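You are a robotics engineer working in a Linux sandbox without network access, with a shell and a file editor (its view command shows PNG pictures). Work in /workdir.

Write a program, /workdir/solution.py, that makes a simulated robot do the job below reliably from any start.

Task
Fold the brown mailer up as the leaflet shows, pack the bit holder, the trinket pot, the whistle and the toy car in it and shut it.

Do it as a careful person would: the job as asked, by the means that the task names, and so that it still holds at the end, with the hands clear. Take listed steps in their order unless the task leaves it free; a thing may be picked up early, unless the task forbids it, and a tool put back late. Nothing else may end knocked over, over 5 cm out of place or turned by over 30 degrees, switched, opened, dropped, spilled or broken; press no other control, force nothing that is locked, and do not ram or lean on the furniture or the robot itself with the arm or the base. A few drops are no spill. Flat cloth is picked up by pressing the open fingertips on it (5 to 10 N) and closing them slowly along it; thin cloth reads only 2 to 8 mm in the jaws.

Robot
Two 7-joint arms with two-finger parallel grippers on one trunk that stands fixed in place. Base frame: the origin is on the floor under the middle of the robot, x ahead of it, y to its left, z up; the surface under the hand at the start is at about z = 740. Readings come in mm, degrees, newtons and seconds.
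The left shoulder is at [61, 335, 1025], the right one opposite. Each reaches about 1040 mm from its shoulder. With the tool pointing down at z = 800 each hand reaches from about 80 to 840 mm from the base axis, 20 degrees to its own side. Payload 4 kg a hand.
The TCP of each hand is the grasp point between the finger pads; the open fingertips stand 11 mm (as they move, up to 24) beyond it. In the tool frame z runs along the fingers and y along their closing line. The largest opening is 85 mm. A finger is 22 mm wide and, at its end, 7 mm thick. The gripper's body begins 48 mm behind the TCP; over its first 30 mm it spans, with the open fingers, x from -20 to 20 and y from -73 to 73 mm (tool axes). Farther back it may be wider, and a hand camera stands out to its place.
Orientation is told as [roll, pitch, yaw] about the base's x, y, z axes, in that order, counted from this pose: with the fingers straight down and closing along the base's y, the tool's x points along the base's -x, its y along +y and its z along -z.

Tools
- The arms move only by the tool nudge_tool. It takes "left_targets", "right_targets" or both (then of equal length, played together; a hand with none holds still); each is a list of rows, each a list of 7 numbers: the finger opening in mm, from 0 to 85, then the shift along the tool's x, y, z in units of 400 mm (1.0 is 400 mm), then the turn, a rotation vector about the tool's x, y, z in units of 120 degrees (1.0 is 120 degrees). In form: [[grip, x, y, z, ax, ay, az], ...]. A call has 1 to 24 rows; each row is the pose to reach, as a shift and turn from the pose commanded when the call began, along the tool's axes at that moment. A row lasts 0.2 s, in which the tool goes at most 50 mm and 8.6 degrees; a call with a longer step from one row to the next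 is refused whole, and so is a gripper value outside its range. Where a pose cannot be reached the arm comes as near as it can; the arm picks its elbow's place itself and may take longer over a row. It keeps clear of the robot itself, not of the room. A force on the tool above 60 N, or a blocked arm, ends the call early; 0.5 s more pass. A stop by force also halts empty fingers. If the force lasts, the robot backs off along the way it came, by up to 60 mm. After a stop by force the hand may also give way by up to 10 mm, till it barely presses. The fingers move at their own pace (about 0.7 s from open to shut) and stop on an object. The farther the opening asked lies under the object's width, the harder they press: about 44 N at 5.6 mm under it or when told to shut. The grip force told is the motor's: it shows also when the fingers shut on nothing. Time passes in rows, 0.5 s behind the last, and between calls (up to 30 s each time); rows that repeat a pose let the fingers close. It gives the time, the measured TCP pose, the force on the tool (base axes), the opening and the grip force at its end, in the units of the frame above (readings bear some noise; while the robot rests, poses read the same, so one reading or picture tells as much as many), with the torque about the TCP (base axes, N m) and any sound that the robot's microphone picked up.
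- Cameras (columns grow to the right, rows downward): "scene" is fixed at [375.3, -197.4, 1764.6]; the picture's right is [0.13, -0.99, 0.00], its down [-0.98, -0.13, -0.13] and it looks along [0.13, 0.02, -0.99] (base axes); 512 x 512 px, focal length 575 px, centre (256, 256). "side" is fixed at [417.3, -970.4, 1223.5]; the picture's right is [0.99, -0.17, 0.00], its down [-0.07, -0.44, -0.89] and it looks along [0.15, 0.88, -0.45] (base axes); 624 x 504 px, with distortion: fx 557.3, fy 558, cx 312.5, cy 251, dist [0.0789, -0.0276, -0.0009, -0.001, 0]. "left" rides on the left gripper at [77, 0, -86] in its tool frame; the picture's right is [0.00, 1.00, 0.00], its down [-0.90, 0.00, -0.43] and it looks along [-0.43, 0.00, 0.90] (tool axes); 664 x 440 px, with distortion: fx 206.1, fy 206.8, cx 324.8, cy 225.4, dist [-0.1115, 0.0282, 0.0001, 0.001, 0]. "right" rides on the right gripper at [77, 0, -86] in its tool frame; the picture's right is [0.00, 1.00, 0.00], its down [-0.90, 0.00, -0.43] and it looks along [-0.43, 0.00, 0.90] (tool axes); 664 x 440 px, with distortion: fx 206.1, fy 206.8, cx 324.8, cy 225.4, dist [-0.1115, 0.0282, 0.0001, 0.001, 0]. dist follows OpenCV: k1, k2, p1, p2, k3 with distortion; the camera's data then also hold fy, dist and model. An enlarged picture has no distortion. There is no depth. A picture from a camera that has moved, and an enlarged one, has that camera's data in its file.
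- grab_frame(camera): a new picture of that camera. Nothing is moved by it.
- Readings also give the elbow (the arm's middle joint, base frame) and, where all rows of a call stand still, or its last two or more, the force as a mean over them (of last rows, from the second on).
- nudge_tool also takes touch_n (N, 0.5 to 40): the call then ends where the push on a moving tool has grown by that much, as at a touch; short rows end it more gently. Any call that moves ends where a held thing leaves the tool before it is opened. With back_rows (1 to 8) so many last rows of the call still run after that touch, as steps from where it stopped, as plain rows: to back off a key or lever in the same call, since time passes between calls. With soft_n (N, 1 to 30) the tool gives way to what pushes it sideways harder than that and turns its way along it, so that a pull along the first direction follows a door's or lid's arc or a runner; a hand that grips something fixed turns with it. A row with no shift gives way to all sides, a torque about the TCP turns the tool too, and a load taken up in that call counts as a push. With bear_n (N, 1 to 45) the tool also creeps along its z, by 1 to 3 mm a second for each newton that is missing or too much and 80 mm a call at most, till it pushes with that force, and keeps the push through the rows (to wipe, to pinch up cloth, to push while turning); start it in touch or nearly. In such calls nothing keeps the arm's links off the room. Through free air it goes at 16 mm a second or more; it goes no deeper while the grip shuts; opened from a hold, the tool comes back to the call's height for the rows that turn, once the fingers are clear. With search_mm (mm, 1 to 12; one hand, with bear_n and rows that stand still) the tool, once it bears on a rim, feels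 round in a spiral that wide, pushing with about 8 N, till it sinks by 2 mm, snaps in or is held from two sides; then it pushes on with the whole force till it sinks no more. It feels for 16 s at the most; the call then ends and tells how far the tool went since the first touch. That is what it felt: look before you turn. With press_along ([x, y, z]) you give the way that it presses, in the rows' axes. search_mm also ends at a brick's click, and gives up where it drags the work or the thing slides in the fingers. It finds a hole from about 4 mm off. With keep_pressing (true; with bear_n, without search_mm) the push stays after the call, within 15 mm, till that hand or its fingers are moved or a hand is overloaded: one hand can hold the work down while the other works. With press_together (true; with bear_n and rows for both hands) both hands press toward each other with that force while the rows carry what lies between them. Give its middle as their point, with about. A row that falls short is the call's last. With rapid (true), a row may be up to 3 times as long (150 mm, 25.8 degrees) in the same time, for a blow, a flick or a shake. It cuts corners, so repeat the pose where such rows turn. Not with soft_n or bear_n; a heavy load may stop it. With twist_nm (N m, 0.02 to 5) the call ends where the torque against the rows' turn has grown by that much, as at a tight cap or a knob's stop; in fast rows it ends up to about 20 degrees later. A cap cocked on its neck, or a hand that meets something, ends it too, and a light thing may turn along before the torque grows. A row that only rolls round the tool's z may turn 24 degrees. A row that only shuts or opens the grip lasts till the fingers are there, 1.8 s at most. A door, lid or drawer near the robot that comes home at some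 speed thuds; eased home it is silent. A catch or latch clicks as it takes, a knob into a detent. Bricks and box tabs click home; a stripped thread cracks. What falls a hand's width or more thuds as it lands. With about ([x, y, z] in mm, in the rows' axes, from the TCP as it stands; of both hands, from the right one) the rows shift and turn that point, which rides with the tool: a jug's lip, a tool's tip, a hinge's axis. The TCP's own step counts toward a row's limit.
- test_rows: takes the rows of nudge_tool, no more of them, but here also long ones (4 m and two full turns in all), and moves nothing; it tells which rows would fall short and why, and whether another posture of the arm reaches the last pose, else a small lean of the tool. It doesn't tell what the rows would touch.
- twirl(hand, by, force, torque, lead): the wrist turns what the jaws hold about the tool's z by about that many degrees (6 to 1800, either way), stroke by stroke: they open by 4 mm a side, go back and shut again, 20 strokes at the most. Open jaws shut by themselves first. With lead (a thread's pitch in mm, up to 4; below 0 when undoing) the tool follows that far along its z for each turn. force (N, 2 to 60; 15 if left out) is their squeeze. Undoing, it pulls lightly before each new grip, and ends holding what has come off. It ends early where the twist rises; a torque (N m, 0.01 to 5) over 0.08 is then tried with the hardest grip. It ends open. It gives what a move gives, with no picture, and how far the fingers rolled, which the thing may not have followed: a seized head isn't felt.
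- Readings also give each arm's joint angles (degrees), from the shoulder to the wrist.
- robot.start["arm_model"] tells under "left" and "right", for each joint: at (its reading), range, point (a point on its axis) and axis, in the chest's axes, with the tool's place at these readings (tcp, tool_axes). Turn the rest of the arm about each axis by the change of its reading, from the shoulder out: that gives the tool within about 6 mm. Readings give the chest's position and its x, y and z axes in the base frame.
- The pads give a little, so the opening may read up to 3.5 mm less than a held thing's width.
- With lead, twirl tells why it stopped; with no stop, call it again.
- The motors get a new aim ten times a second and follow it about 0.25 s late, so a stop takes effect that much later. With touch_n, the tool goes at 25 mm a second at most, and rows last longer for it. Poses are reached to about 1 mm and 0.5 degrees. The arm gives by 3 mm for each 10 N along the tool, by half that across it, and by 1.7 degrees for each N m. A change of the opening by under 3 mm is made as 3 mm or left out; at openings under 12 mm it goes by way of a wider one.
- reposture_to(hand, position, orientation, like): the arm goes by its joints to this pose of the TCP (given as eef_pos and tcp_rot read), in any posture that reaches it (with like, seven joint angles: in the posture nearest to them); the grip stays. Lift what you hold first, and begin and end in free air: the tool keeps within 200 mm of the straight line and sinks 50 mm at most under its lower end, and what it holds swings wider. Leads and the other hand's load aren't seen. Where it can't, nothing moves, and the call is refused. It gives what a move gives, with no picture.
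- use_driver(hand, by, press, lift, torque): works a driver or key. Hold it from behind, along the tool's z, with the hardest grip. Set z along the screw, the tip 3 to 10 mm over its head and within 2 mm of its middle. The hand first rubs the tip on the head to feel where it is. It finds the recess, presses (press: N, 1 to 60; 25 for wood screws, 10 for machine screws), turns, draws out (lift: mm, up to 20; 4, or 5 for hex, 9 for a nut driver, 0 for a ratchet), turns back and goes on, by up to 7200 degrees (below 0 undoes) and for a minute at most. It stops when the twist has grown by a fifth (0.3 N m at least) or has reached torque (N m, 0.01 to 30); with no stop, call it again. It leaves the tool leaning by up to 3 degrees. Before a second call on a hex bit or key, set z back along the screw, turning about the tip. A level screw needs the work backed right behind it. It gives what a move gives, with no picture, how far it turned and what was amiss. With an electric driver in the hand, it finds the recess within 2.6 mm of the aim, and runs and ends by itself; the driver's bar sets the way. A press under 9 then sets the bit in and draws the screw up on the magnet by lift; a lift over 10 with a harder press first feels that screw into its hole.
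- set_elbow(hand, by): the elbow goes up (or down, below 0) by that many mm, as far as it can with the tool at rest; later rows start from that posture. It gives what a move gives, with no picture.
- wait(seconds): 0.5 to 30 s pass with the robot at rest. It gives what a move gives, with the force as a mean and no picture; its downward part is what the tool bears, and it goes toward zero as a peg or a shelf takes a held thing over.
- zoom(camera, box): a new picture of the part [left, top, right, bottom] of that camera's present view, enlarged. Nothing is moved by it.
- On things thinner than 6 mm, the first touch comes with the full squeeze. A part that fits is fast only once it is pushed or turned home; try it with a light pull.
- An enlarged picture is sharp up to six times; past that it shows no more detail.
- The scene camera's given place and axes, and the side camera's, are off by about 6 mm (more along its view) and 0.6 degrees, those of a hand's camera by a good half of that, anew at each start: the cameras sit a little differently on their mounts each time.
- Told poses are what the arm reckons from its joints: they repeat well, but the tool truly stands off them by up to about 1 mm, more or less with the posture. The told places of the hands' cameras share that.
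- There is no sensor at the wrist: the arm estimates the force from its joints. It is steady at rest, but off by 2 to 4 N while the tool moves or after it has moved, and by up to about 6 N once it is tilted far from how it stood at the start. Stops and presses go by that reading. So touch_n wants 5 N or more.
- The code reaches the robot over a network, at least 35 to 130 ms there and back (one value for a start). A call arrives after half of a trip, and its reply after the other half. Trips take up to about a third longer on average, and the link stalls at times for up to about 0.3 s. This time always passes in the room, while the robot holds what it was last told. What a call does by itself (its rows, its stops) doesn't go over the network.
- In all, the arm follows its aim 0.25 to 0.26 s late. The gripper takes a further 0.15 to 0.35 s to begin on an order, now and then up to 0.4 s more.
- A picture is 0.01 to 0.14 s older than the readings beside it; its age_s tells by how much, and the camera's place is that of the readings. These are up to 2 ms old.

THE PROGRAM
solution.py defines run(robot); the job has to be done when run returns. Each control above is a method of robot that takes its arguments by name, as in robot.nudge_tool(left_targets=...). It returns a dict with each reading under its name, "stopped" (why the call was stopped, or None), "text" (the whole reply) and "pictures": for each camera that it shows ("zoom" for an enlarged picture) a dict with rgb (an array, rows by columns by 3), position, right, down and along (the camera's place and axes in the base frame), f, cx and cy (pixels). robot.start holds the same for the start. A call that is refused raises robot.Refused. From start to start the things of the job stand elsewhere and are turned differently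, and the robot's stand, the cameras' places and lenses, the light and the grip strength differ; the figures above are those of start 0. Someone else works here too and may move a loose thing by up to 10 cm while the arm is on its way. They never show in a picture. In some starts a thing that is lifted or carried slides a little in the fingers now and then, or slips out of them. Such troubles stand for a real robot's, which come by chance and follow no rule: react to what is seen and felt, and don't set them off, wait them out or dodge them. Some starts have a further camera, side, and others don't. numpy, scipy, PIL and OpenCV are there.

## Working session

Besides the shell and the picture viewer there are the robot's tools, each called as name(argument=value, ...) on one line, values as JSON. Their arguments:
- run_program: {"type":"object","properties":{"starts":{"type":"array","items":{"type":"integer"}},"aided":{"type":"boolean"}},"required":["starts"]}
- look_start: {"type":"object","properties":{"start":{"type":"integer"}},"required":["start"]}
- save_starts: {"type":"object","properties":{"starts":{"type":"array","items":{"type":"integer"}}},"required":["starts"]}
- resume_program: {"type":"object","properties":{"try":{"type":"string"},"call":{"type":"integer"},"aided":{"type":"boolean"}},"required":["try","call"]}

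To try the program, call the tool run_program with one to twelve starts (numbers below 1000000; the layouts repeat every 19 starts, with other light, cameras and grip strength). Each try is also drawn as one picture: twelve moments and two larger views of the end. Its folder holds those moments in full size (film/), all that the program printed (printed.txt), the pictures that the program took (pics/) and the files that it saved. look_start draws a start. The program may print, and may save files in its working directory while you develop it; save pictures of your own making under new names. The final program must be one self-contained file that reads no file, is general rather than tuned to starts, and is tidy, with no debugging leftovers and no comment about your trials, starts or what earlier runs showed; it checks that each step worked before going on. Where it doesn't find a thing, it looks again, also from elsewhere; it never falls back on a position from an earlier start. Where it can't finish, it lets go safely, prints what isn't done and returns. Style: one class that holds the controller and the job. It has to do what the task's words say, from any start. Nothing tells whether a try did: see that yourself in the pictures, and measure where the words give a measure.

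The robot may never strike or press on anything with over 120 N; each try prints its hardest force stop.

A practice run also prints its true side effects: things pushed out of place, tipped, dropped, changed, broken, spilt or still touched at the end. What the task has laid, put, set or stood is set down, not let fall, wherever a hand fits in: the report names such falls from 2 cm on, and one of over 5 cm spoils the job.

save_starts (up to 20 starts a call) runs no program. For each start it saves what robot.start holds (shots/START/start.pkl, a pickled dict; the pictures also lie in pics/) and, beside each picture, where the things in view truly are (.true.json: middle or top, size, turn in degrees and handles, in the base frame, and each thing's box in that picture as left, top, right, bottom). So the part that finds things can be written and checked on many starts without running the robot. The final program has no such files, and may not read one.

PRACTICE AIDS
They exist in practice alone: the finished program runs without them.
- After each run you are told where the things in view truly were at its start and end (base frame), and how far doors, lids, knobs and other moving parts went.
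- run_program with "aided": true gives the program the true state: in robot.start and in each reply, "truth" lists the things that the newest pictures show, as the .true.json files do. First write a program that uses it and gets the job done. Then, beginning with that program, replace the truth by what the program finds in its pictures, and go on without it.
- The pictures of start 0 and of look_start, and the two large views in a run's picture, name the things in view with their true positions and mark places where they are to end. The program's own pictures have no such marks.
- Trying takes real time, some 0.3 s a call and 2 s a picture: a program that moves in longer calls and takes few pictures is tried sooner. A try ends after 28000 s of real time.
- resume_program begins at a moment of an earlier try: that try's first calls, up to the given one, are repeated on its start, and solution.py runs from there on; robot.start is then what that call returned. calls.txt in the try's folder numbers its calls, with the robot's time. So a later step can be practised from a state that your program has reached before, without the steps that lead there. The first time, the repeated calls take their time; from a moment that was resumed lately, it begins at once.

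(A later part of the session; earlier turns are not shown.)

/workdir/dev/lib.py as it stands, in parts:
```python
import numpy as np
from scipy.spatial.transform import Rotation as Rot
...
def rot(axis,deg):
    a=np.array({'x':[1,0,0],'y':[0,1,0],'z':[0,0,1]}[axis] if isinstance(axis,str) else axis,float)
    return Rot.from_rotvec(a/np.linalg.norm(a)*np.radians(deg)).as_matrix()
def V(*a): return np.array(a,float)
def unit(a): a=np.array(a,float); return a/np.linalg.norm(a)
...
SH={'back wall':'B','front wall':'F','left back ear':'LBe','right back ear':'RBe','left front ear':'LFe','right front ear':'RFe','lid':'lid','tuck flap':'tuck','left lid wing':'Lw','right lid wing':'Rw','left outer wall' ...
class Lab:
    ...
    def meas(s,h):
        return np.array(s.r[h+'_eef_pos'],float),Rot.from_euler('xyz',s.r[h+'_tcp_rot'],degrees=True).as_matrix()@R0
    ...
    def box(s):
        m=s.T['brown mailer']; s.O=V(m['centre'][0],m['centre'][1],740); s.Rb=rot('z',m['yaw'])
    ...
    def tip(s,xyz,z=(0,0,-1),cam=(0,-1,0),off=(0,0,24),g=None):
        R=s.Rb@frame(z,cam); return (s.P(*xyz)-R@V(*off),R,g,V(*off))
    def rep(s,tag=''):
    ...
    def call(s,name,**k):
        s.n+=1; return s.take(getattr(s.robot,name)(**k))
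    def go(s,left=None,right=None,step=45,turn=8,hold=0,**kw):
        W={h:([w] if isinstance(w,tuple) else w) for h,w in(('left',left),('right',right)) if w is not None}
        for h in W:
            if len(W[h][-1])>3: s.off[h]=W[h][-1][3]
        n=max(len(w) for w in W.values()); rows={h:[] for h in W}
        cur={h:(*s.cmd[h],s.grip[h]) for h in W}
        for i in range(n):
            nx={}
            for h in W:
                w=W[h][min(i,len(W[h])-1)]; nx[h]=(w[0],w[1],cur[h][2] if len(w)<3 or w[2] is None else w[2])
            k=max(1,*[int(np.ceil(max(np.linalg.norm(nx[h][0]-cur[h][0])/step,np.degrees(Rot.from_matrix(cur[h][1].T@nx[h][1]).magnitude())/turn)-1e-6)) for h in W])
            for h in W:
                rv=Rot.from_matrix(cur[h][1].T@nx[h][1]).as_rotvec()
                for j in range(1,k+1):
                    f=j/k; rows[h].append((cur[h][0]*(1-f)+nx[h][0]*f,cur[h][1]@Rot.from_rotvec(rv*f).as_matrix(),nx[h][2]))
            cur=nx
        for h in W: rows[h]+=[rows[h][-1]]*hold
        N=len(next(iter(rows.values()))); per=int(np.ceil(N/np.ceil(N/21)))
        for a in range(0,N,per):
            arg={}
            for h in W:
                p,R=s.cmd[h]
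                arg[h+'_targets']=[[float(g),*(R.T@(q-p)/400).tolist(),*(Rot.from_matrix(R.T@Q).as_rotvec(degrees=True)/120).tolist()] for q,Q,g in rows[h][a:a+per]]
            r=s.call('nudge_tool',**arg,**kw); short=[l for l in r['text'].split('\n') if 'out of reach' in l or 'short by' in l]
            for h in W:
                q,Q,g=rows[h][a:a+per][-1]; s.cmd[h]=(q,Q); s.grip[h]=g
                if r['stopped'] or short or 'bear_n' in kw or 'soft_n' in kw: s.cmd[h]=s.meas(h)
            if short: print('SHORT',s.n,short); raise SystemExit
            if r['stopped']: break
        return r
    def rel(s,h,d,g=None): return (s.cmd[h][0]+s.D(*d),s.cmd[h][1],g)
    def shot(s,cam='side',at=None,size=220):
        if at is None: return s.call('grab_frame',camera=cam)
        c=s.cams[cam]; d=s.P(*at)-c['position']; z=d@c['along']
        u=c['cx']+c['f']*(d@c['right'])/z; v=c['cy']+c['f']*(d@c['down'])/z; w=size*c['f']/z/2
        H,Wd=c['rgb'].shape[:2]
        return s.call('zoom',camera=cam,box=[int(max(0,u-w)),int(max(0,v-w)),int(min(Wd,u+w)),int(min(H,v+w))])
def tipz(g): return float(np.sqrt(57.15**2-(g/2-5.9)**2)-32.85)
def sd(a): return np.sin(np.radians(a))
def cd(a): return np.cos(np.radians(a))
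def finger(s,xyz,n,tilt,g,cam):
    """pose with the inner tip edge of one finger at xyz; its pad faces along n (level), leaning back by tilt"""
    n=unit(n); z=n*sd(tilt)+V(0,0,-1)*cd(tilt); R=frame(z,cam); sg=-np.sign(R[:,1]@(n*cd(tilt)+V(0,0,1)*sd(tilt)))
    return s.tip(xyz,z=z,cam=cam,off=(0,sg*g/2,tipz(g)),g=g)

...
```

View /workdir/start0/pics/000_scene.png

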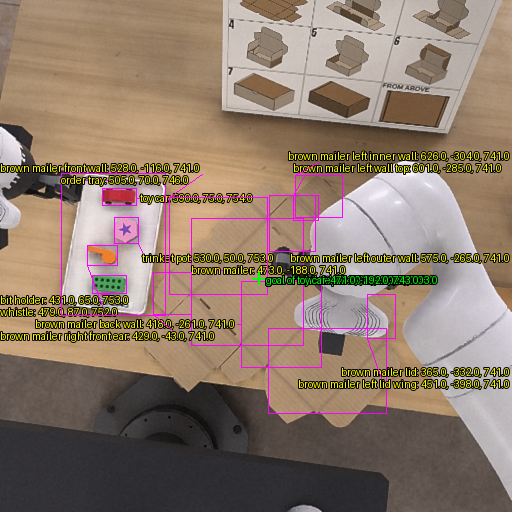

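```bash
cd /workdir && cat dev/e4.py && echo ------- && cat dev/e3.py && ls shots/11/pics && python3 -c "
import json
t=json.load(open('shots/11/pics/000_scene.true.json'))
t=t if isinstance(t,list) else t.get('things',t)
for x in t: print({k:v for k,v in x.items() if k!='box'})
"
```

```text
def run(robot):
    s=Lab(robot); s.box(); s.cams=robot.start['pictures']; s.show='r'
    c=s.cams['side']; print(c['position'])
    p=V(430,-420,930)
    for yaw,g in ((0,85),(-90,85),(-90,0),(-180,40)):
        s.go(right=(p,rot('z',yaw)@R0,g),hold=3); print(s.meas('right'))
        q=s.Rb.T@(p+V(0,0,90)-s.O); s.shot('side',q,330)
    s.go(right=(p,R0@rot('z',90),40))
    s.go(right=(p,R0,40))
    g=40
    T=lambda x,h,t=12:finger(s,(x,-83,h),(-1,0,0),t,g,(0,-1,0))
    s.go(left=s.tip((-70,-75,80),g=0),right=T(158,60)); s.rep('above')
    s.go(left=s.tip((-70,-75,8)))
    s.go(left=s.rel('left',(0,0,0)),hold=5,bear_n=25,keep_pressing=True); s.rep('press')
    s.go(right=T(158,8)); s.go(right=[T(158,-0.8),T(143,-0.8)],step=3); s.rep('edge')
    s.go(right=[T(95+48*cd(a),-0.8+50*sd(a)) for a in range(5,51,5)]); s.rep('lift')
    s.go(right=T(156,50)); s.rep('release')
    s.go(right=T(156,3))
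    def Q(a,r=40): return T(95+r*cd(a)+2*sd(a),1.5+r*sd(a)-2*cd(a))
    for A,w in ((100,0),(100,0),(100,15),(100,0),(130,0),(130,0),(130,10)):
        s.go(right=[Q(a) for a in range(20,A+1,10)]); s.rep(f'to {A}')
        if w: s.call('wait',seconds=w); s.rep('held')
        s.go(right=[Q(a) for a in range(A,19,-10)]); s.rep('back')
    s.call('wait',seconds=15); s.rep('wait')
-------
def run(robot):
    s=Lab(robot); s.box(); s.cams=robot.start['pictures']; s.show='r'
    g=70
    T=lambda x,h,t=12:finger(s,(x,-83,h),(-1,0,0),t,g,(0,-1,0))
    s.go(left=s.tip((-70,-75,80),g=0),right=T(158,60)); s.rep('above')
    s.go(left=s.tip((-70,-75,8)))
    s.go(left=s.rel('left',(0,0,0)),hold=5,bear_n=25,keep_pressing=True); s.rep('press')
    s.go(right=T(158,8)); s.go(right=[T(158,-0.8),T(143,-0.8)],step=3); s.rep('edge')
    s.go(right=[T(95+48*cd(a),-0.8+50*sd(a)) for a in range(5,51,5)]); s.rep('lift')
    s.go(right=T(156,50)); s.rep('release')
    if s.T['brown mailer right front ear']['now']>10:
        s.go(right=T(156,3))
        def Q(a,r=36): return T(95+r*cd(a)+2*sd(a),1.5+r*sd(a)-2*cd(a))
        for A in (70,90,110,130,150,170):
            if A<=90: s.go(right=[Q(a) for a in range(10,A+1,20)]+[Q(A)])
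            else: s.go(right=[Q(a) for a in range(30,91,20)]+[Q(a,45) for a in range(90,A+1,10)]+[Q(A,45)])
            s.rep(f'to {A}')
            if A==110: s.call('wait',seconds=5); s.rep('held')
            s.go(right=[Q(a,45) for a in range(A,19,-30)]+[Q(10)]); s.rep('back')
            if A==110: s.call('wait',seconds=5); s.rep('wait')
        s.call('wait',seconds=5); s.rep('wait')
    s.shot('side',(100,-70,25),200)
000_left.json
000_left.png
000_left.true.json
000_right.json
000_right.png
000_right.true.json
000_scene.json
000_scene.png
000_scene.true.json
000_side.json
000_side.png
000_side.true.json
{'name': 'brown mailer', 'centre': [428.0, -128.0, 741.0], 'size': [196.0, 123.0, 3.0], 'yaw': -88.0, 'tilt': 0, 'foot_top_z': [740.0, 743.0]}
{'name': 'bit holder', 'centre': [482.0, 169.0, 753.0], 'size': [56.0, 26.0, 18.0], 'yaw': -90.0, 'tilt': 0, 'foot_top_z': [744.0, 762.0]}
{'name': 'brown mailer inside', 'top': [432.0, -128.0, 743.0], 'size': [152.0, 96.0], 'yaw': -88.0}
{'name': 'trinket pot', 'centre': [580.0, 148.0, 753.0], 'size': [46.0, 40.0, 18.0], 'yaw': -83.0, 'tilt': 0, 'foot_top_z': [744.0, 762.0]}
{'name': 'whistle', 'centre': [531.0, 188.0, 752.0], 'size': [53.0, 24.0, 17.0], 'yaw': -98.0, 'tilt': 0, 'foot_top_z': [744.0, 761.0]}
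{'name': 'toy car', 'centre': [641.0, 170.0, 754.0], 'size': [60.0, 29.0, 20.0], 'yaw': -87.0, 'tilt': 0, 'foot_top_z': [744.0, 764.0]}
{'name': 'order tray', 'centre': [556.0, 170.0, 746.0], 'size': [150.0, 240.0, 12.0], 'yaw': -93.0, 'tilt': 0, 'foot_top_z': [740.0, 752.0]}
{'name': 'brown mailer right back ear', 'centre': [522.0, -246.0, 741.0], 'handles': [[519.0, -268.0, 741.0]], 'moves': 'turns', 'axis': [-1.0, -0.04, 0.0], 'pivot': [523.0, -219.0, 741.0], 'now': 0.0, 'shut_open': [90.0, 0.0]}
{'name': 'brown mailer right outer wall', 'centre': [433.0, -255.0, 741.0], 'moves': 'turns', 'axis': [-1.0, -0.04, 0.0], 'pivot': [432.0, -226.0, 741.0], 'now': 0.0, 'shut_open': [90.0, 0.0]}
{'name': 'brown mailer right wall top', 'centre': [435.0, -287.0, 741.0], 'moves': 'turns', 'axis': [-1.0, -0.04, 0.0], 'pivot': [435.0, -284.0, 741.0], 'now': 0.0, 'shut_open': [90.0, 0.0]}
{'name': 'brown mailer back wall', 'centre': [518.0, -124.0, 741.0], 'moves': 'turns', 'axis': [0.04, -1.0, 0.0], 'pivot': [489.0, -125.0, 741.0], 'now': -0.0, 'shut_open': [90.0, 0.0]}
{'name': 'brown mailer right inner wall', 'centre': [436.0, -319.0, 741.0], 'handles': [[437.0, -340.0, 741.0]], 'moves': 'turns', 'axis': [-1.0, -0.04, 0.0], 'pivot': [435.0, -291.0, 741.0], 'now': 0.0, 'shut_open': [90.0, 0.0]}
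{'name': 'brown mailer right lid wing', 'centre': [613.0, -228.0, 741.0], 'handles': [[627.0, -247.0, 741.0]], 'moves': 'turns', 'axis': [-1.0, -0.04, 0.0], 'pivot': [609.0, -207.0, 741.0], 'now': 0.0, 'shut_open': [90.0, 0.0]}
{'name': 'brown mailer left inner wall', 'centre': [419.0, 64.0, 741.0], 'handles': [[419.0, 84.0, 741.0]], 'moves': 'turns', 'axis': [1.0, 0.04, 0.0], 'pivot': [421.0, 35.0, 741.0], 'now': 0.0, 'shut_open': [90.0, 0.0]}
{'name': 'brown mailer lid', 'centre': [607.0, -120.0, 741.0], 'moves': 'turns', 'axis': [0.04, -1.0, 0.0], 'pivot': [547.0, -123.0, 741.0], 'now': -0.0, 'shut_open': [90.0, 0.0]}
{'name': 'brown mailer right front ear', 'centre': [344.0, -254.0, 741.0], 'handles': [[349.0, -276.0, 741.0]], 'moves': 'turns', 'axis': [-1.0, -0.04, 0.0], 'pivot': [341.0, -227.0, 741.0], 'now': 0.0, 'shut_open': [90.0, 0.0]}
```

View /workdir/shots/11/pics/000_scene.png

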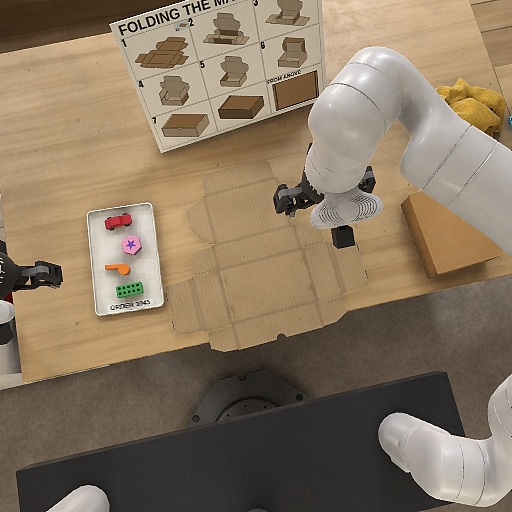

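View /workdir/shots/11/pics/000_side.png

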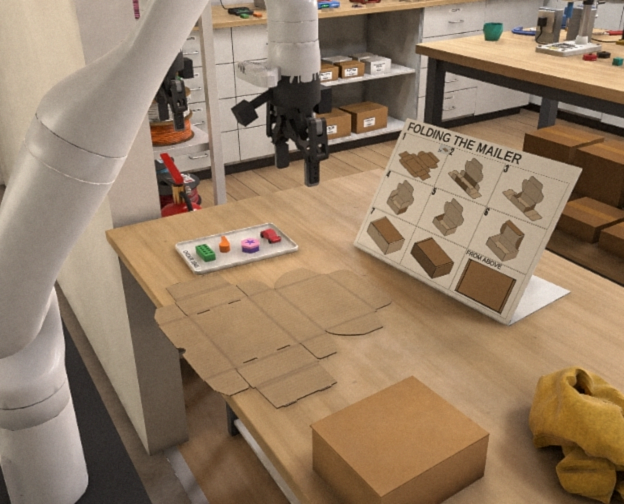

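```bash
cd /workdir && cat runs/018_start11/printed.txt | cut -c1-220 | tail -32; echo; cat runs/017_start6/printed.txt | cut -c1-220 | tail -24
```

```text
       [-0.00174533,  0.        , -0.99999848]]))
(array([ 430.2, -420.2,  929.7]), array([[-3.49064610e-03,  9.99993908e-01,  6.09233293e-06],
       [ 9.99992385e-01,  3.49065142e-03, -1.74531773e-03],
       [-1.74532837e-03,  1.08420217e-19, -9.99998477e-01]]))
(array([ 430.1, -420.2,  929.7]), array([[-0.00349065,  0.9999924 , -0.00173923],
       [ 0.99999238,  0.0034876 , -0.00175141],
       [-0.00174533, -0.00174533, -0.99999695]]))
(array([ 429.7, -420.2,  929.5]), array([[ 9.99998477e-01,  1.74532571e-03, -3.04617110e-06],
       [ 1.74532837e-03, -9.99996954e-01,  1.74532571e-03],
       [ 0.00000000e+00, -1.74532837e-03, -9.99998477e-01]]))
[11] above box=[428.0, -128.0, 741.0],-88.0,0  | r [158.1, -83.4, 60.3] F=[3, 1, 1] w=40.0
[13] press box=[428.0, -128.0, 742.0],-88.0,0  | r [158.0, -83.7, 60.5] F=[2, 1, 0] w=40.0
[15] edge   | r [150.5, -83.5, 0.7] F=[15, 0, 3] w=42.9
[16] lift  RFe=46 | r [132.7, -84.3, 41.7] F=[14, 1, 12] w=42.9
[17] release  RFe=18 | r [155.4, -83.8, 49.9] F=[2, -1, 0] w=40.0
[19] to 100  RFe=98 | r [90.2, -83.1, 41.7] F=[-1, -1, -1] w=40.0
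[20] back  RFe=49 | r [133.4, -83.9, 13.4] F=[1, 3, 2] w=40.0
[21] to 100  RFe=99 | r [90.2, -83.1, 41.4] F=[0, 2, 0] w=40.0
[22] back  RFe=51 | r [133.5, -83.7, 13.1] F=[0, -1, 3] w=40.0
[23] to 100  RFe=98 | r [90.3, -83.1, 41.8] F=[2, 3, 1] w=40.0
[24] held  RFe=98 | r [90.5, -83.0, 41.7] F=[2, 3, 2] w=40.0
[25] back  RFe=57 | r [132.8, -83.6, 13.3] F=[0, 2, 1] w=40.0
[26] to 100  RFe=99 | r [89.8, -83.2, 41.6] F=[2, 0, 1] w=40.0
[27] back  RFe=57 | r [133.1, -83.7, 13.6] F=[0, 2, 2] w=40.0
[28] to 130  RFe=128 | r [71.0, -83.4, 33.9] F=[3, 1, 2] w=40.0
[29] back  RFe=65 | r [133.4, -82.3, 13.7] F=[0, 1, 2] w=40.0
[30] to 130  RFe=128 | r [71.0, -83.0, 33.8] F=[3, 2, 3] w=40.0
[31] back  RFe=68 | r [133.1, -83.7, 13.2] F=[-2, 1, 1] w=40.0
[32] to 130  RFe=128 | r [71.5, -83.0, 33.2] F=[1, 1, 4] w=40.0
[33] held  RFe=128 | r [71.5, -82.7, 33.4] F=[1, 1, 4] w=40.0
[34] back box=[428.0, -129.0, 742.0],-88.0,0 RFe=76 | r [133.9, -82.9, 13.3] F=[0, 0, 2] w=40.0
[35] wait  RFe=76 | r [133.8, -83.1, 13.5] F=[1, 1, 1] w=40.0

[1] above box=[388.0, -100.0, 741.0],-89.0,0  | r [157.7, -83.7, 59.8] F=[2, 0, 0] w=70.4
[3] press box=[388.0, -100.0, 742.0],-89.0,0  | r [157.5, -83.7, 60.3] F=[1, 0, 1] w=70.4
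[5] edge box=[387.0, -100.0, 742.0],-89.0,0  | r [149.7, -84.1, 0.2] F=[14, 2, 2] w=72.8
[6] lift box=[387.0, -100.0, 742.0],-90.0,0 RFe=46 | r [131.6, -85.2, 41.0] F=[13, 0, 9] w=72.8
[7] release  RFe=18 | r [155.7, -84.0, 50.4] F=[0, 0, 1] w=70.4
[9] to 70  RFe=72 | r [109.4, -83.8, 35.0] F=[2, 2, 0] w=70.4
[10] back  RFe=42 | r [131.0, -83.1, 6.4] F=[1, -1, 1] w=70.4
[11] to 90  RFe=87 | r [97.7, -83.1, 37.2] F=[2, 1, 0] w=70.4
[12] back box=[387.0, -101.0, 742.0],-90.0,0 RFe=45 | r [131.4, -83.5, 5.2] F=[0, 2, 0] w=70.4
[13] to 110  RFe=108 | r [81.4, -83.1, 44.7] F=[1, -1, 1] w=70.4
[14] held  RFe=107 | r [81.5, -83.1, 44.7] F=[1, -1, 1] w=70.4
[15] back  RFe=61 | r [131.6, -83.7, 5.1] F=[1, 1, 0] w=70.4
[16] wait  RFe=61 | r [131.4, -83.5, 5.3] F=[0, 1, 0] w=70.4
[17] to 130  RFe=127 | r [67.7, -83.2, 37.4] F=[2, 2, 2] w=70.4
[18] back  RFe=67 | r [130.3, -82.8, 5.9] F=[1, 0, 0] w=70.4
[19] to 150  RFe=135 | r [62.8, -82.3, 33.4] F=[25, -1, 26] w=70.7
[20] back  RFe=72 | r [130.9, -82.9, 5.8] F=[1, 1, 0] w=70.4
[21] to 170 box=[385.0, -92.0, 742.0],-91.0,0 RFe=133 | r [57.8, -81.9, 31.4] F=[3, 2, 1] w=70.1 stops so far: 1, the hardest at 81 N stopped in row 14 (right hand): the force on the tool passed its limit at 81 N (the re
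[22] back box=[385.0, -85.0, 742.0],-91.0,0 RFe=123 | r [58.5, -79.7, 30.7] F=[2, 0, 3] w=70.4 stops so far: 2, the hardest at 81 N stopped in row 3 (right hand): the force on the tool passed its limit at 64 N (the readi
[23] wait  RFe=118 | r [58.9, -79.9, 31.1] F=[2, 1, 1] w=74.4 stops so far: 2, the hardest at 81 N
```

```bash
cd /workdir && cat > dev/top.py <<'E'
import json,sys,glob,numpy as np,cv2
from PIL import Image
def topview(path,z=740,x0=150,x1=1000,y0=-750,y1=450,res=3):
    c=json.load(open(path[:-4]+'.json')); im=np.array(Image.open(path).convert('RGB'))
    X,Y=np.meshgrid(np.arange(x1,x0,-res),np.arange(y1,y0,-res),indexing='ij')
    d=np.stack([X,Y,np.full_like(X,z)],-1)-np.array(c['position'])
    w=d@c['along']; u=c['cx']+c['f']*(d@c['right'])/w; v=c['cy']+c['f']*(d@c['down'])/w
    return cv2.remap(im,u.astype('f4'),v.astype('f4'),cv2.INTER_LINEAR)
if __name__=='__main__':
    T=[]
    for k in range(19):
        t=topview(f'shots/{k}/pics/000_scene.png').copy()
        for x in range(200,1000,100): cv2.line(t,(0,(1000-x)//3),(6,(1000-x)//3),(255,0,0))
        cv2.line(t,(150,270),(150,283),(255,0,0)); cv2.putText(t,str(k),(10,20),0,0.7,(255,255,0),2); T.append(t)
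    T.append(T[0]*0)
    Image.fromarray(np.vstack([np.hstack(T[i*4:i*4+4]) for i in range(5)])).save('pics/all.png')
E
python3 dev/top.py; cat shots/0/pics/000_scene.json
```

```text
{"position": [375.3, -197.4, 1764.6], "right": [0.1338, -0.991, 0.0], "down": [-0.9824, -0.1326, -0.1315], "along": [0.1303, 0.0176, -0.9913], "f": 574.9, "cx": 256.0, "cy": 256.0, "age_s": 0.118}
```

View /workdir/pics/all.png

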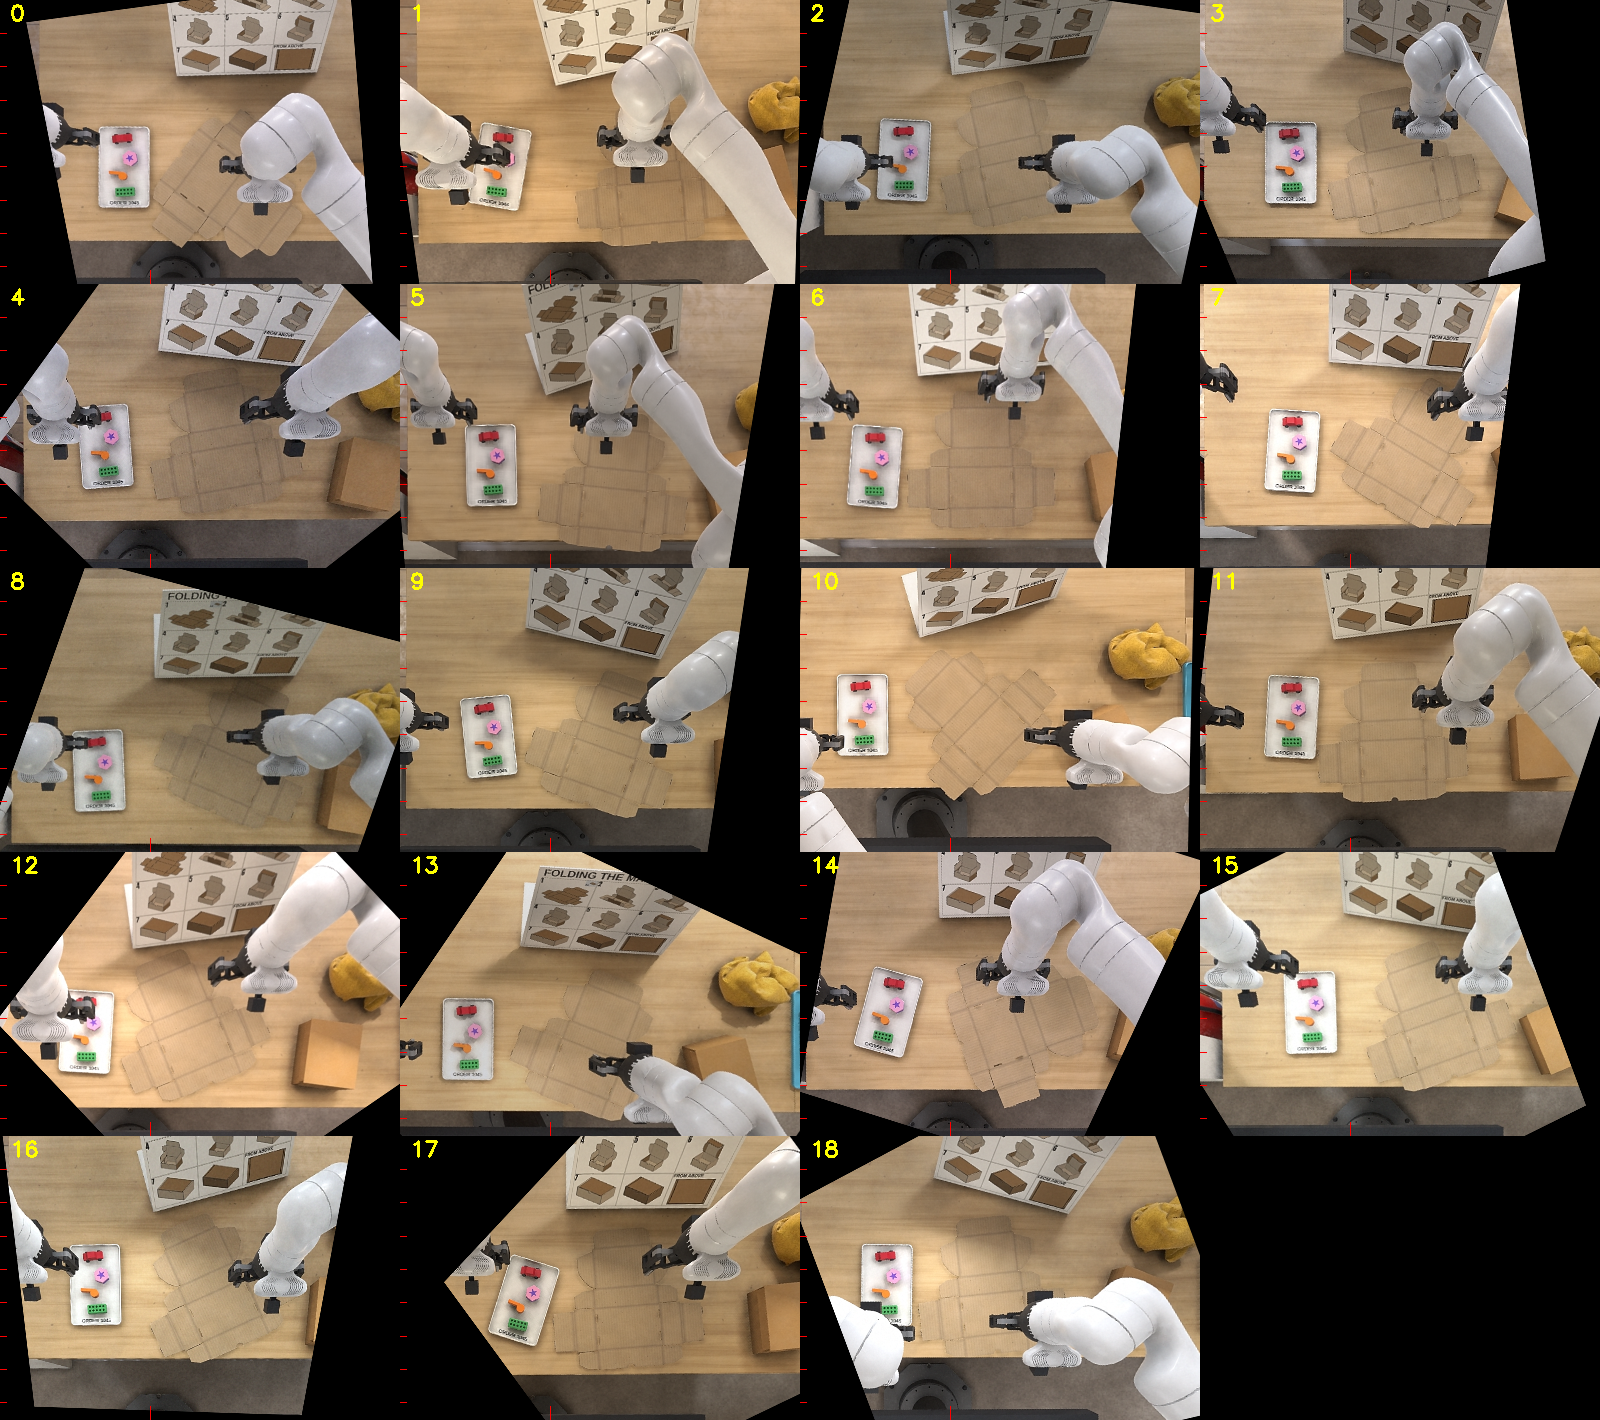

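```bash
cd /workdir && cat >> dev/lib.py <<'E'

def lean(s,xyz,toward,tilt,g,cam):
    """fingertips' middle at xyz; the hand leans toward `toward` by tilt"""
    z=-unit(toward)*sd(tilt)+V(0,0,-1)*cd(tilt)
    return s.tip(xyz,z=z,cam=cam,off=(0,0,tipz(g)),g=g)
def press(s,h,n,**k):
    R=s.cmd[h][1]
    return s.go(**{h:s.rel(h,(0,0,0))},hold=k.pop('hold',5),bear_n=n,press_along=(R.T@V(0,0,-1)).tolist(),**k)
def up(s,h,dz): return s.go(**{h:s.rel(h,(0,0,dz))})
def ang(s,k):
    for n,v in SH.items():
        if v==k: return s.T['brown mailer '+n]['now']
def drag(s,h,at,to,g=70,n=12):
    s.box(); s.go(**{h:s.tip((at[0],at[1],80),off=(0,0,tipz(g)),g=g)}); s.go(**{h:s.tip((at[0],at[1],6),off=(0,0,tipz(g)),g=g)})
    press(s,h,n); s.rep('drag pressed')
    p,R=s.cmd[h]; Rn=rot('z',to[2]); d=Rn@s.Rb.T
    s.go(**{h:(V(to[0],to[1],740)+d@(p-s.O),d@R)},step=10,turn=4,bear_n=n); s.rep('dragged')
    up(s,h,80); s.box()
E
cat > dev/e5.py <<'E'
def run(robot):
    s=Lab(robot); s.box(); s.cams=robot.start['pictures']; s.show='r'
    drag(s,'right',(0,20),(430,-170,-90)); s.rep('after drag')
    g=30
    T=lambda y,h,t=12:finger(s,(0,y,h),(0,-1,0),t,g,(-1,0,0))
    s.go(right=T(302,80))
    s.go(left=lean(s,(0,-42,80),(0,-1,0),30,70,(0,-1,0)))
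    s.go(left=lean(s,(0,-42,12),(0,-1,0),30,70,(0,-1,0)))
    press(s,'left',25,keep_pressing=True); s.show='lr'; s.rep('press'); s.show='r'
    s.go(right=T(302,8)); s.go(right=[T(302,-0.8),T(290,-0.8)],step=3); s.rep('290')
    s.go(right=T(286,-0.8),step=3); s.rep('286')
    s.go(right=T(283,-0.8),step=3); s.rep('283')
    def A(a):
        r=np.interp(a,[0,20,60],[222,222,207]); return T(61.4+r*cd(a),-0.8+r*sd(a))
    a0=0
    for a1 in (6,12,20,30,45,60,80,100):
        s.go(right=[A(a) for a in np.linspace(a0,a1,5)[1:]]); s.rep(f'a{a1}'); a0=a1
    s.shot('side',(0,40,130),450)
    s.go(right=[A(a) for a in range(90,29,-10)]); s.go(right=s.rel('right',(0,30,30))); s.rep('released')
    s.shot('side',(0,40,130),450)
E
cat dev/lib.py dev/e5.py > solution.py
```

```text
(no output)
```

run_program(starts=[18], aided=true)

```text
start 18: the program ran to its end; ended at 10 s after 6 calls; force stops 0; side effects: none; picture: runs/019_start18/film.png
truly, at the start (base frame, mm): brown mailer middle [466.0, -143.0, 741.0], turned -84.0 degrees; bit holder middle [477.0, 171.0, 753.0], turned -88.0 degrees; brown mailer inside top [470.0, -143.0, 743.0], turned -84.0 degrees; trinket pot middle [576.0, 155.0, 753.0], turned -81.0 degrees; whistle middle [526.0, 192.0, 752.0], turned -96.0 degrees; toy car middle [636.0, 179.0, 754.0], turned -85.0 degrees; brown mailer front wall middle [376.0, -153.0, 741.0], turned to 0.0 degrees (shut 90.0, open 0.0); brown mailer left outer wall middle [452.0, -17.0, 741.0], turned to 0.0 degrees (shut 90.0, open 0.0); brown mailer back wall middle [556.0, -134.0, 741.0], turned to -0.0 degrees (shut 90.0, open 0.0); brown mailer left front ear middle [364.0, -32.0, 741.0], turned to -0.0 degrees (shut 90.0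, open 0.0); brown mailer left wall top middle [448.0, 15.0, 741.0], turned to 0.0 degrees (shut 90.0, open 0.0); brown mailer left back ear middle [541.0, -12.0, 741.0], turned to 0.0 degrees (shut 90.0, open 0.0); brown mailer right outer wall middle [479.0, -270.0, 741.0], turned to 0.0 degrees (shut 90.0, open 0.0); brown mailer left inner wall middle [445.0, 47.0, 741.0], turned to 0.0 degrees (shut 90.0, open 0.0); brown mailer right front ear middle [390.0, -275.0, 741.0], turned to -0.0 degrees (shut 90.0, open 0.0); brown mailer right back ear middle [568.0, -255.0, 741.0], turned to 0.0 degrees (shut 90.0, open 0.0)
truly, at the end (base frame, mm): brown mailer middle [439.0, -162.0, 742.0], turned -85.0 degrees; bit holder middle [477.0, 171.0, 753.0], turned -88.0 degrees; brown mailer inside top [443.0, -161.0, 743.0], turned -85.0 degrees; trinket pot middle [576.0, 155.0, 753.0], turned -81.0 degrees; whistle middle [526.0, 192.0, 752.0], turned -96.0 degrees; toy car middle [636.0, 179.0, 754.0], turned -85.0 degrees; brown mailer tuck flap middle [703.0, -140.0, 741.0], turned to 0.0 degrees (shut 90.0, open 0.0); brown mailer lid middle [618.0, -147.0, 742.0], turned to -0.0 degrees (shut 90.0, open 0.0); brown mailer right lid wing middle [628.0, -255.0, 742.0], turned to 0.0 degrees (shut 90.0, open 0.0); brown mailer left lid wing middle [610.0, -39.0, 742.0], turned to 0.0 degrees (shut 90.0, open 0.0); brown mailer back wall middle [529.0, -154.0, 742.0], turned to 0.0 degrees (shut 90.0, open 0.0); leaflet middle [912.0, -191.0, 873.0], turned -105.0 degrees; brown mailer right back ear middle [538.0, -276.0, 742.0], turned to 0.0 degrees (shut 90.0, open 0.0); brown mailer left back ear middle [518.0, -32.0, 742.0], turned to 0.1 degrees (shut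 90.0, open 0.0); brown mailer right outer wall middle [450.0, -289.0, 742.0], turned to 0.0 degrees (shut 90.0, open 0.0); brown mailer left outer wall middle [429.0, -34.0, 742.0], turned to 0.0 degrees (shut 90.0, open 0.0)
truly, parts that move: brown mailer front wall turns from 90 (shut) to 0 (open) degrees: 0 at the start, 0 to 0.1 on the way, 0.1 at the end; brown mailer left outer wall turns from 90 (shut) to 0 (open) degrees: 0 at the start, 0 to 0 on the way, 0 at the end; brown mailer back wall turns from 90 (shut) to 0 (open) degrees: -0 at the start, -0 to -0 on the way, 0 at the end; brown mailer left front ear turns from 90 (shut) to 0 (open) degrees: -0 at the start, -0 to -0 on the way, 0 at the end; brown mailer left wall top turns from 90 (shut) to 0 (open) degrees: 0 at the start, 0 to 0 on the way, -0 at the end; brown mailer left back ear turns from 90 (shut) to 0 (open) degrees: 0 at the start, 0 to 0.1 on the way, 0.1 at the end; brown mailer right outer wall turns from 90 (shut) to 0 (open) degrees: 0 at the start, 0 to 0 on the way, 0 at the end; brown mailer left inner wall turns from 90 (shut) to 0 (open) degrees: 0 at the start, 0 to 0 on the way, 0 at the end
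[3] drag pressed box=[466.0, -143.0, 741.0],-84.0,0  | r [-0.6, 19.7, 1.5] F=[1, -4, 12] w=71.6
[4] dragged box=[440.0, -161.0, 741.0],-85.0,0  | r [22.0, -13.7, 1.5] F=[-2, 4, 11] w=71.6
[5] after drag box=[439.0, -162.0, 742.0],-85.0,0  | r [8.5, 10.5, 72.5] F=[1, 0, -2] w=70.4 stopped in row 2 (right hand): the held thing left the tool; the commanded pose is now the measured one
SHORT 6 ['right hand out of reach, approached as far as the arm can: row 10 (row 10: joint 4 at its end (1 is at the shoulder); short by 5.0 mm and 1.0 degrees)']
```

```bash
cd /workdir && python3 - <<'E'
s=open('dev/lib.py').read()
old=s[s.index("        N=len(next(iter(rows.values()))); per="):s.index("    def rel(s,h,d,g=None)")]
new='''        N=len(next(iter(rows.values()))); per=int(np.ceil(N/np.ceil(N/21))); a=0
        while a<N:
            arg={}
            for h in W:
                p,R=s.cmd[h]; seg=rows[h][a:a+per]
                k=int(np.ceil(max(np.linalg.norm(seg[0][0]-p)/49,np.degrees(Rot.from_matrix(R.T@seg[0][1]).magnitude())/8.5)))
                if k>1 and not kw.get('rapid'):
                    rv=Rot.from_matrix(R.T@seg[0][1]).as_rotvec(); pre=[(p+(seg[0][0]-p)*j/3,R@Rot.from_rotvec(rv*j/3).as_matrix(),seg[0][2]) for j in(1,2)]
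                else: pre=[]
                arg[h]=(pre,seg)
            m=max(len(v[0]) for v in arg.values())
            arg={h+'_targets':[[float(g),*(s.cmd[h][1].T@(q-s.cmd[h][0])/400).tolist(),*(Rot.from_matrix(s.cmd[h][1].T@Q).as_rotvec(degrees=True)/120).tolist()] for q,Q,g in (pre or [seg[0]]*m)+seg] for h,(pre,seg) in arg.items()}
            r=s.call('nudge_tool',**arg,**kw); short=[l for l in r['text'].split('\\n') if 'out of reach' in l or 'short by' in l]
            for h in W:
                q,Q,g=rows[h][a:a+per][-1]; s.cmd[h]=(q,Q); s.grip[h]=g
                if r['stopped'] or short or 'bear_n' in kw or 'soft_n' in kw: s.cmd[h]=s.meas(h)
            if short: print('SHORT',s.n,short); raise SystemExit
            if r['stopped'] and 'left the tool' in r['stopped'] and not getattr(s,'carry',0):
                a+=max(0,int(re.search(r'stopped in row (\\d+)',r['text']).group(1))-1-m); continue
            if r['stopped']: break
            a+=per
        return r
'''
s=s.replace(old,new).replace("import numpy as np","import re\nimport numpy as np",1)
open('dev/lib.py','w').write(s)
E
cat > dev/e5.py <<'E'
def run(robot):
    s=Lab(robot); s.box(); s.cams=robot.start['pictures']; s.show='r'
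    def one(at,d,g,n,step):
        s.box(); s.go(right=s.tip((*at,30),off=(0,0,tipz(g)),g=g),hold=3); s.go(right=s.tip((*at,5),off=(0,0,tipz(g)),g=g))
        press(s,'right',n); s.rep(f'g{g} n{n} step{step}')
        s.go(right=s.rel('right',d),step=step,bear_n=n); s.rep('dragged')
        up(s,'right',30); O=s.O; s.box(); print('moved',s.Rb.T@(s.O-O))
    one((0,0),(40,0,0),0,12,10)
    one((0,0),(-40,0,0),70,12,10)
    one((0,0),(0,-40,0),0,25,4)
    one((0,0),(0,40,0),70,6,4)
    up(s,'right',60)
    def two(a,n):
        s.box(); Z=lambda x,z,t=0:s.tip(rot('z',t)@V(x,0,z),g=0)
        s.go(left=Z(-130,100),right=Z(130,100)); s.go(left=Z(-130,5),right=Z(130,5))
        s.go(left=s.rel('left',(0,0,0)),right=s.rel('right',(0,0,0)),hold=5,bear_n=n); s.rep('two')
        z={h:(s.cmd[h][0][2]-764) for h in s.cmd}
        s.go(left=[Z(-130,z['left'],t) for t in np.linspace(0,a,8)],right=[Z(130,z['right'],t) for t in np.linspace(0,a,8)],bear_n=n); s.rep('turned')
        s.go(left=s.rel('left',(0,0,40)),right=s.rel('right',(0,0,40))); s.rep('up')
    two(-20,12)
    two(14,20)
E
cat dev/lib.py dev/e5.py > solution.py
```

```text
(no output)
```

run_program(starts=[18], aided=true)

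```text
start 18: the program ran to its end; ended at 48 s after 33 calls; force stops 0; side effects: none; picture: runs/020_start18/film.png
truly, at the start (base frame, mm): brown mailer middle [466.0, -143.0, 741.0], turned -84.0 degrees; bit holder middle [477.0, 171.0, 753.0], turned -88.0 degrees; brown mailer inside top [470.0, -143.0, 743.0], turned -84.0 degrees; trinket pot middle [576.0, 155.0, 753.0], turned -81.0 degrees; whistle middle [526.0, 192.0, 752.0], turned -96.0 degrees; toy car middle [636.0, 179.0, 754.0], turned -85.0 degrees; brown mailer front wall middle [376.0, -153.0, 741.0], turned to 0.0 degrees (shut 90.0, open 0.0); brown mailer left outer wall middle [452.0, -17.0, 741.0], turned to 0.0 degrees (shut 90.0, open 0.0); brown mailer back wall middle [556.0, -134.0, 741.0], turned to -0.0 degrees (shut 90.0, open 0.0); brown mailer left front ear middle [364.0, -32.0, 741.0], turned to -0.0 degrees (shut 90.0, open 0.0); brown mailer left wall top middle [448.0, 15.0, 741.0], turned to 0.0 degrees (shut 90.0, open 0.0); brown mailer left back ear middle [541.0, -12.0, 741.0], turned to 0.0 degrees (shut 90.0, open 0.0); brown mailer right outer wall middle [479.0, -270.0, 741.0], turned to 0.0 degrees (shut 90.0, open 0.0); brown mailer left inner wall middle [445.0, 47.0, 741.0], turned to 0.0 degrees (shut 90.0, open 0.0); brown mailer right front ear middle [390.0, -275.0, 741.0], turned to -0.0 degrees (shut 90.0, open 0.0); brown mailer right back ear middle [568.0, -255.0, 741.0], turned to 0.0 degrees (shut 90.0, open 0.0)
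truly, at the end (base frame, mm): brown mailer middle [482.0, -143.0, 742.0], turned -87.0 degrees; bit holder middle [477.0, 171.0, 753.0], turned -88.0 degrees; brown mailer inside top [486.0, -143.0, 743.0], turned -87.0 degrees; trinket pot middle [576.0, 155.0, 753.0], turned -81.0 degrees; whistle middle [526.0, 192.0, 752.0], turned -96.0 degrees; toy car middle [636.0, 179.0, 754.0], turned -85.0 degrees; brown mailer left outer wall middle [474.0, -16.0, 742.0], turned to -0.0 degrees (shut 90.0, open 0.0); brown mailer right outer wall middle [489.0, -271.0, 742.0], turned to -0.0 degrees (shut 90.0, open 0.0); brown mailer left wall top middle [473.0, 16.0, 742.0], turned to 0.5 degrees (shut 90.0, open 0.0); brown mailer right wall top middle [490.0, -303.0, 742.0], turned to 0.4 degrees (shut 90.0, open 0.0); brown mailer left inner wall middle [471.0, 48.0, 742.0], turned to 0.0 degrees (shut 90.0, open 0.0); brown mailer right inner wall middle [492.0, -335.0, 742.0], turned to 0.0 degrees (shut 90.0, open 0.0); brown mailer left front ear middle [386.0, -26.0, 742.0], turned to 0.0 degrees (shut 90.0, open 0.0); brown mailer right back ear middle [577.0, -260.0, 742.0], turned to 0.0 degrees (shut 90.0, open 0.0); brown mailer left back ear middle [564.0, -16.0, 742.0], turned to 0.0 degrees (shut 90.0, open 0.0); brown mailer right front ear middle [399.0, -270.0, 742.0], turned to 0.0 degrees (shut 90.0, open 0.0)
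truly, parts that move: brown mailer front wall turns from 90 (shut) to 0 (open) degrees: 0 at the start, 0 to 0.1 on the way, 0.1 at the end; brown mailer left outer wall turns from 90 (shut) to 0 (open) degrees: 0 at the start, 0 to 0.1 on the way, -0 at the end; brown mailer back wall turns from 90 (shut) to 0 (open) degrees: -0 at the start, -0 to -0 on the way, 0 at the end; brown mailer left front ear turns from 90 (shut) to 0 (open) degrees: -0 at the start, -0 to -0 on the way, 0 at the end; brown mailer left wall top turns from 90 (shut) to 0 (open) degrees: 0 at the start, 0 to 0.5 on the way, 0.5 at the end; brown mailer left back ear turns from 90 (shut) to 0 (open) degrees: 0 at the start, 0 to 0 on the way, 0 at the end; brown mailer right outer wall turns from 90 (shut) to 0 (open) degrees: 0 at the start, 0 to 0 on the way, -0 at the end; brown mailer left inner wall turns from 90 (shut) to 0 (open) degrees: 0 at the start, 0 to 0 on the way, 0 at the end
[3] g0 n12 step10 box=[466.0, -143.0, 741.0],-84.0,0  | r [-0.1, 0.3, 1.9] F=[2, -3, 11] w=0.0
[4] dragged box=[470.0, -172.0, 741.0],-83.0,0  | r [35.8, 1.8, 2.1] F=[-4, 0, 11] w=0.0
moved [30.26386192  0.3141043   0.        ]
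[8] g70 n12 step10 box=[470.0, -173.0, 741.0],-83.0,0  | r [4.1, -2.3, 1.8] F=[2, -3, 12] w=71.2
[9] dragged box=[469.0, -144.0, 741.0],-84.0,0  | r [-33.4, -0.6, 1.7] F=[5, 0, 9] w=71.6
moved [-29.05019189   1.04228164   0.        ]
[14] g0 n25 step4 box=[468.0, -144.0, 741.0],-84.0,0  | r [-0.4, 0.3, 1.9] F=[3, -7, 26] w=0.0
[15] dragged box=[445.0, -144.0, 741.0],-84.0,0  | r [-1.8, -28.7, 2.1] F=[1, 10, 23] w=0.0
moved [ -1.82774661 -26.95661964   0.        ]
[19] g70 n6 step4 box=[441.0, -145.0, 741.0],-84.0,0  | r [1.2, -11.4, 2.5] F=[1, -2, 5] w=70.8
[21] dragged box=[479.0, -141.0, 741.0],-84.0,0  | r [0.6, 28.1, 2.2] F=[1, -4, 7] w=70.8
moved [-6.00597730e-03  3.82099459e+01  0.00000000e+00]
[26] two   | r [130.0, -0.0, 2.4] F=[2, -4, 12] w=0.0
[27] turned box=[480.0, -141.0, 741.0],-97.0,0  | r [122.8, -37.7, 2.0] F=[3, 6, 13] w=0.0
[28] up box=[480.0, -141.0, 742.0],-97.0,0  | r [122.9, -43.9, 34.0] F=[2, 0, 0] w=0.0
[31] two box=[480.0, -141.0, 741.0],-97.0,0 Lt=0 | r [131.4, -7.0, 2.1] F=[3, -5, 20] w=0.0
[32] turned box=[484.0, -144.0, 741.0],-88.0,0 Lt=0 | r [126.3, 28.0, 2.2] F=[4, -9, 17] w=0.0
[33] up box=[482.0, -143.0, 742.0],-87.0,0 Lt=0 | r [126.3, 31.4, 34.9] F=[1, -1, 0] w=0.0
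```

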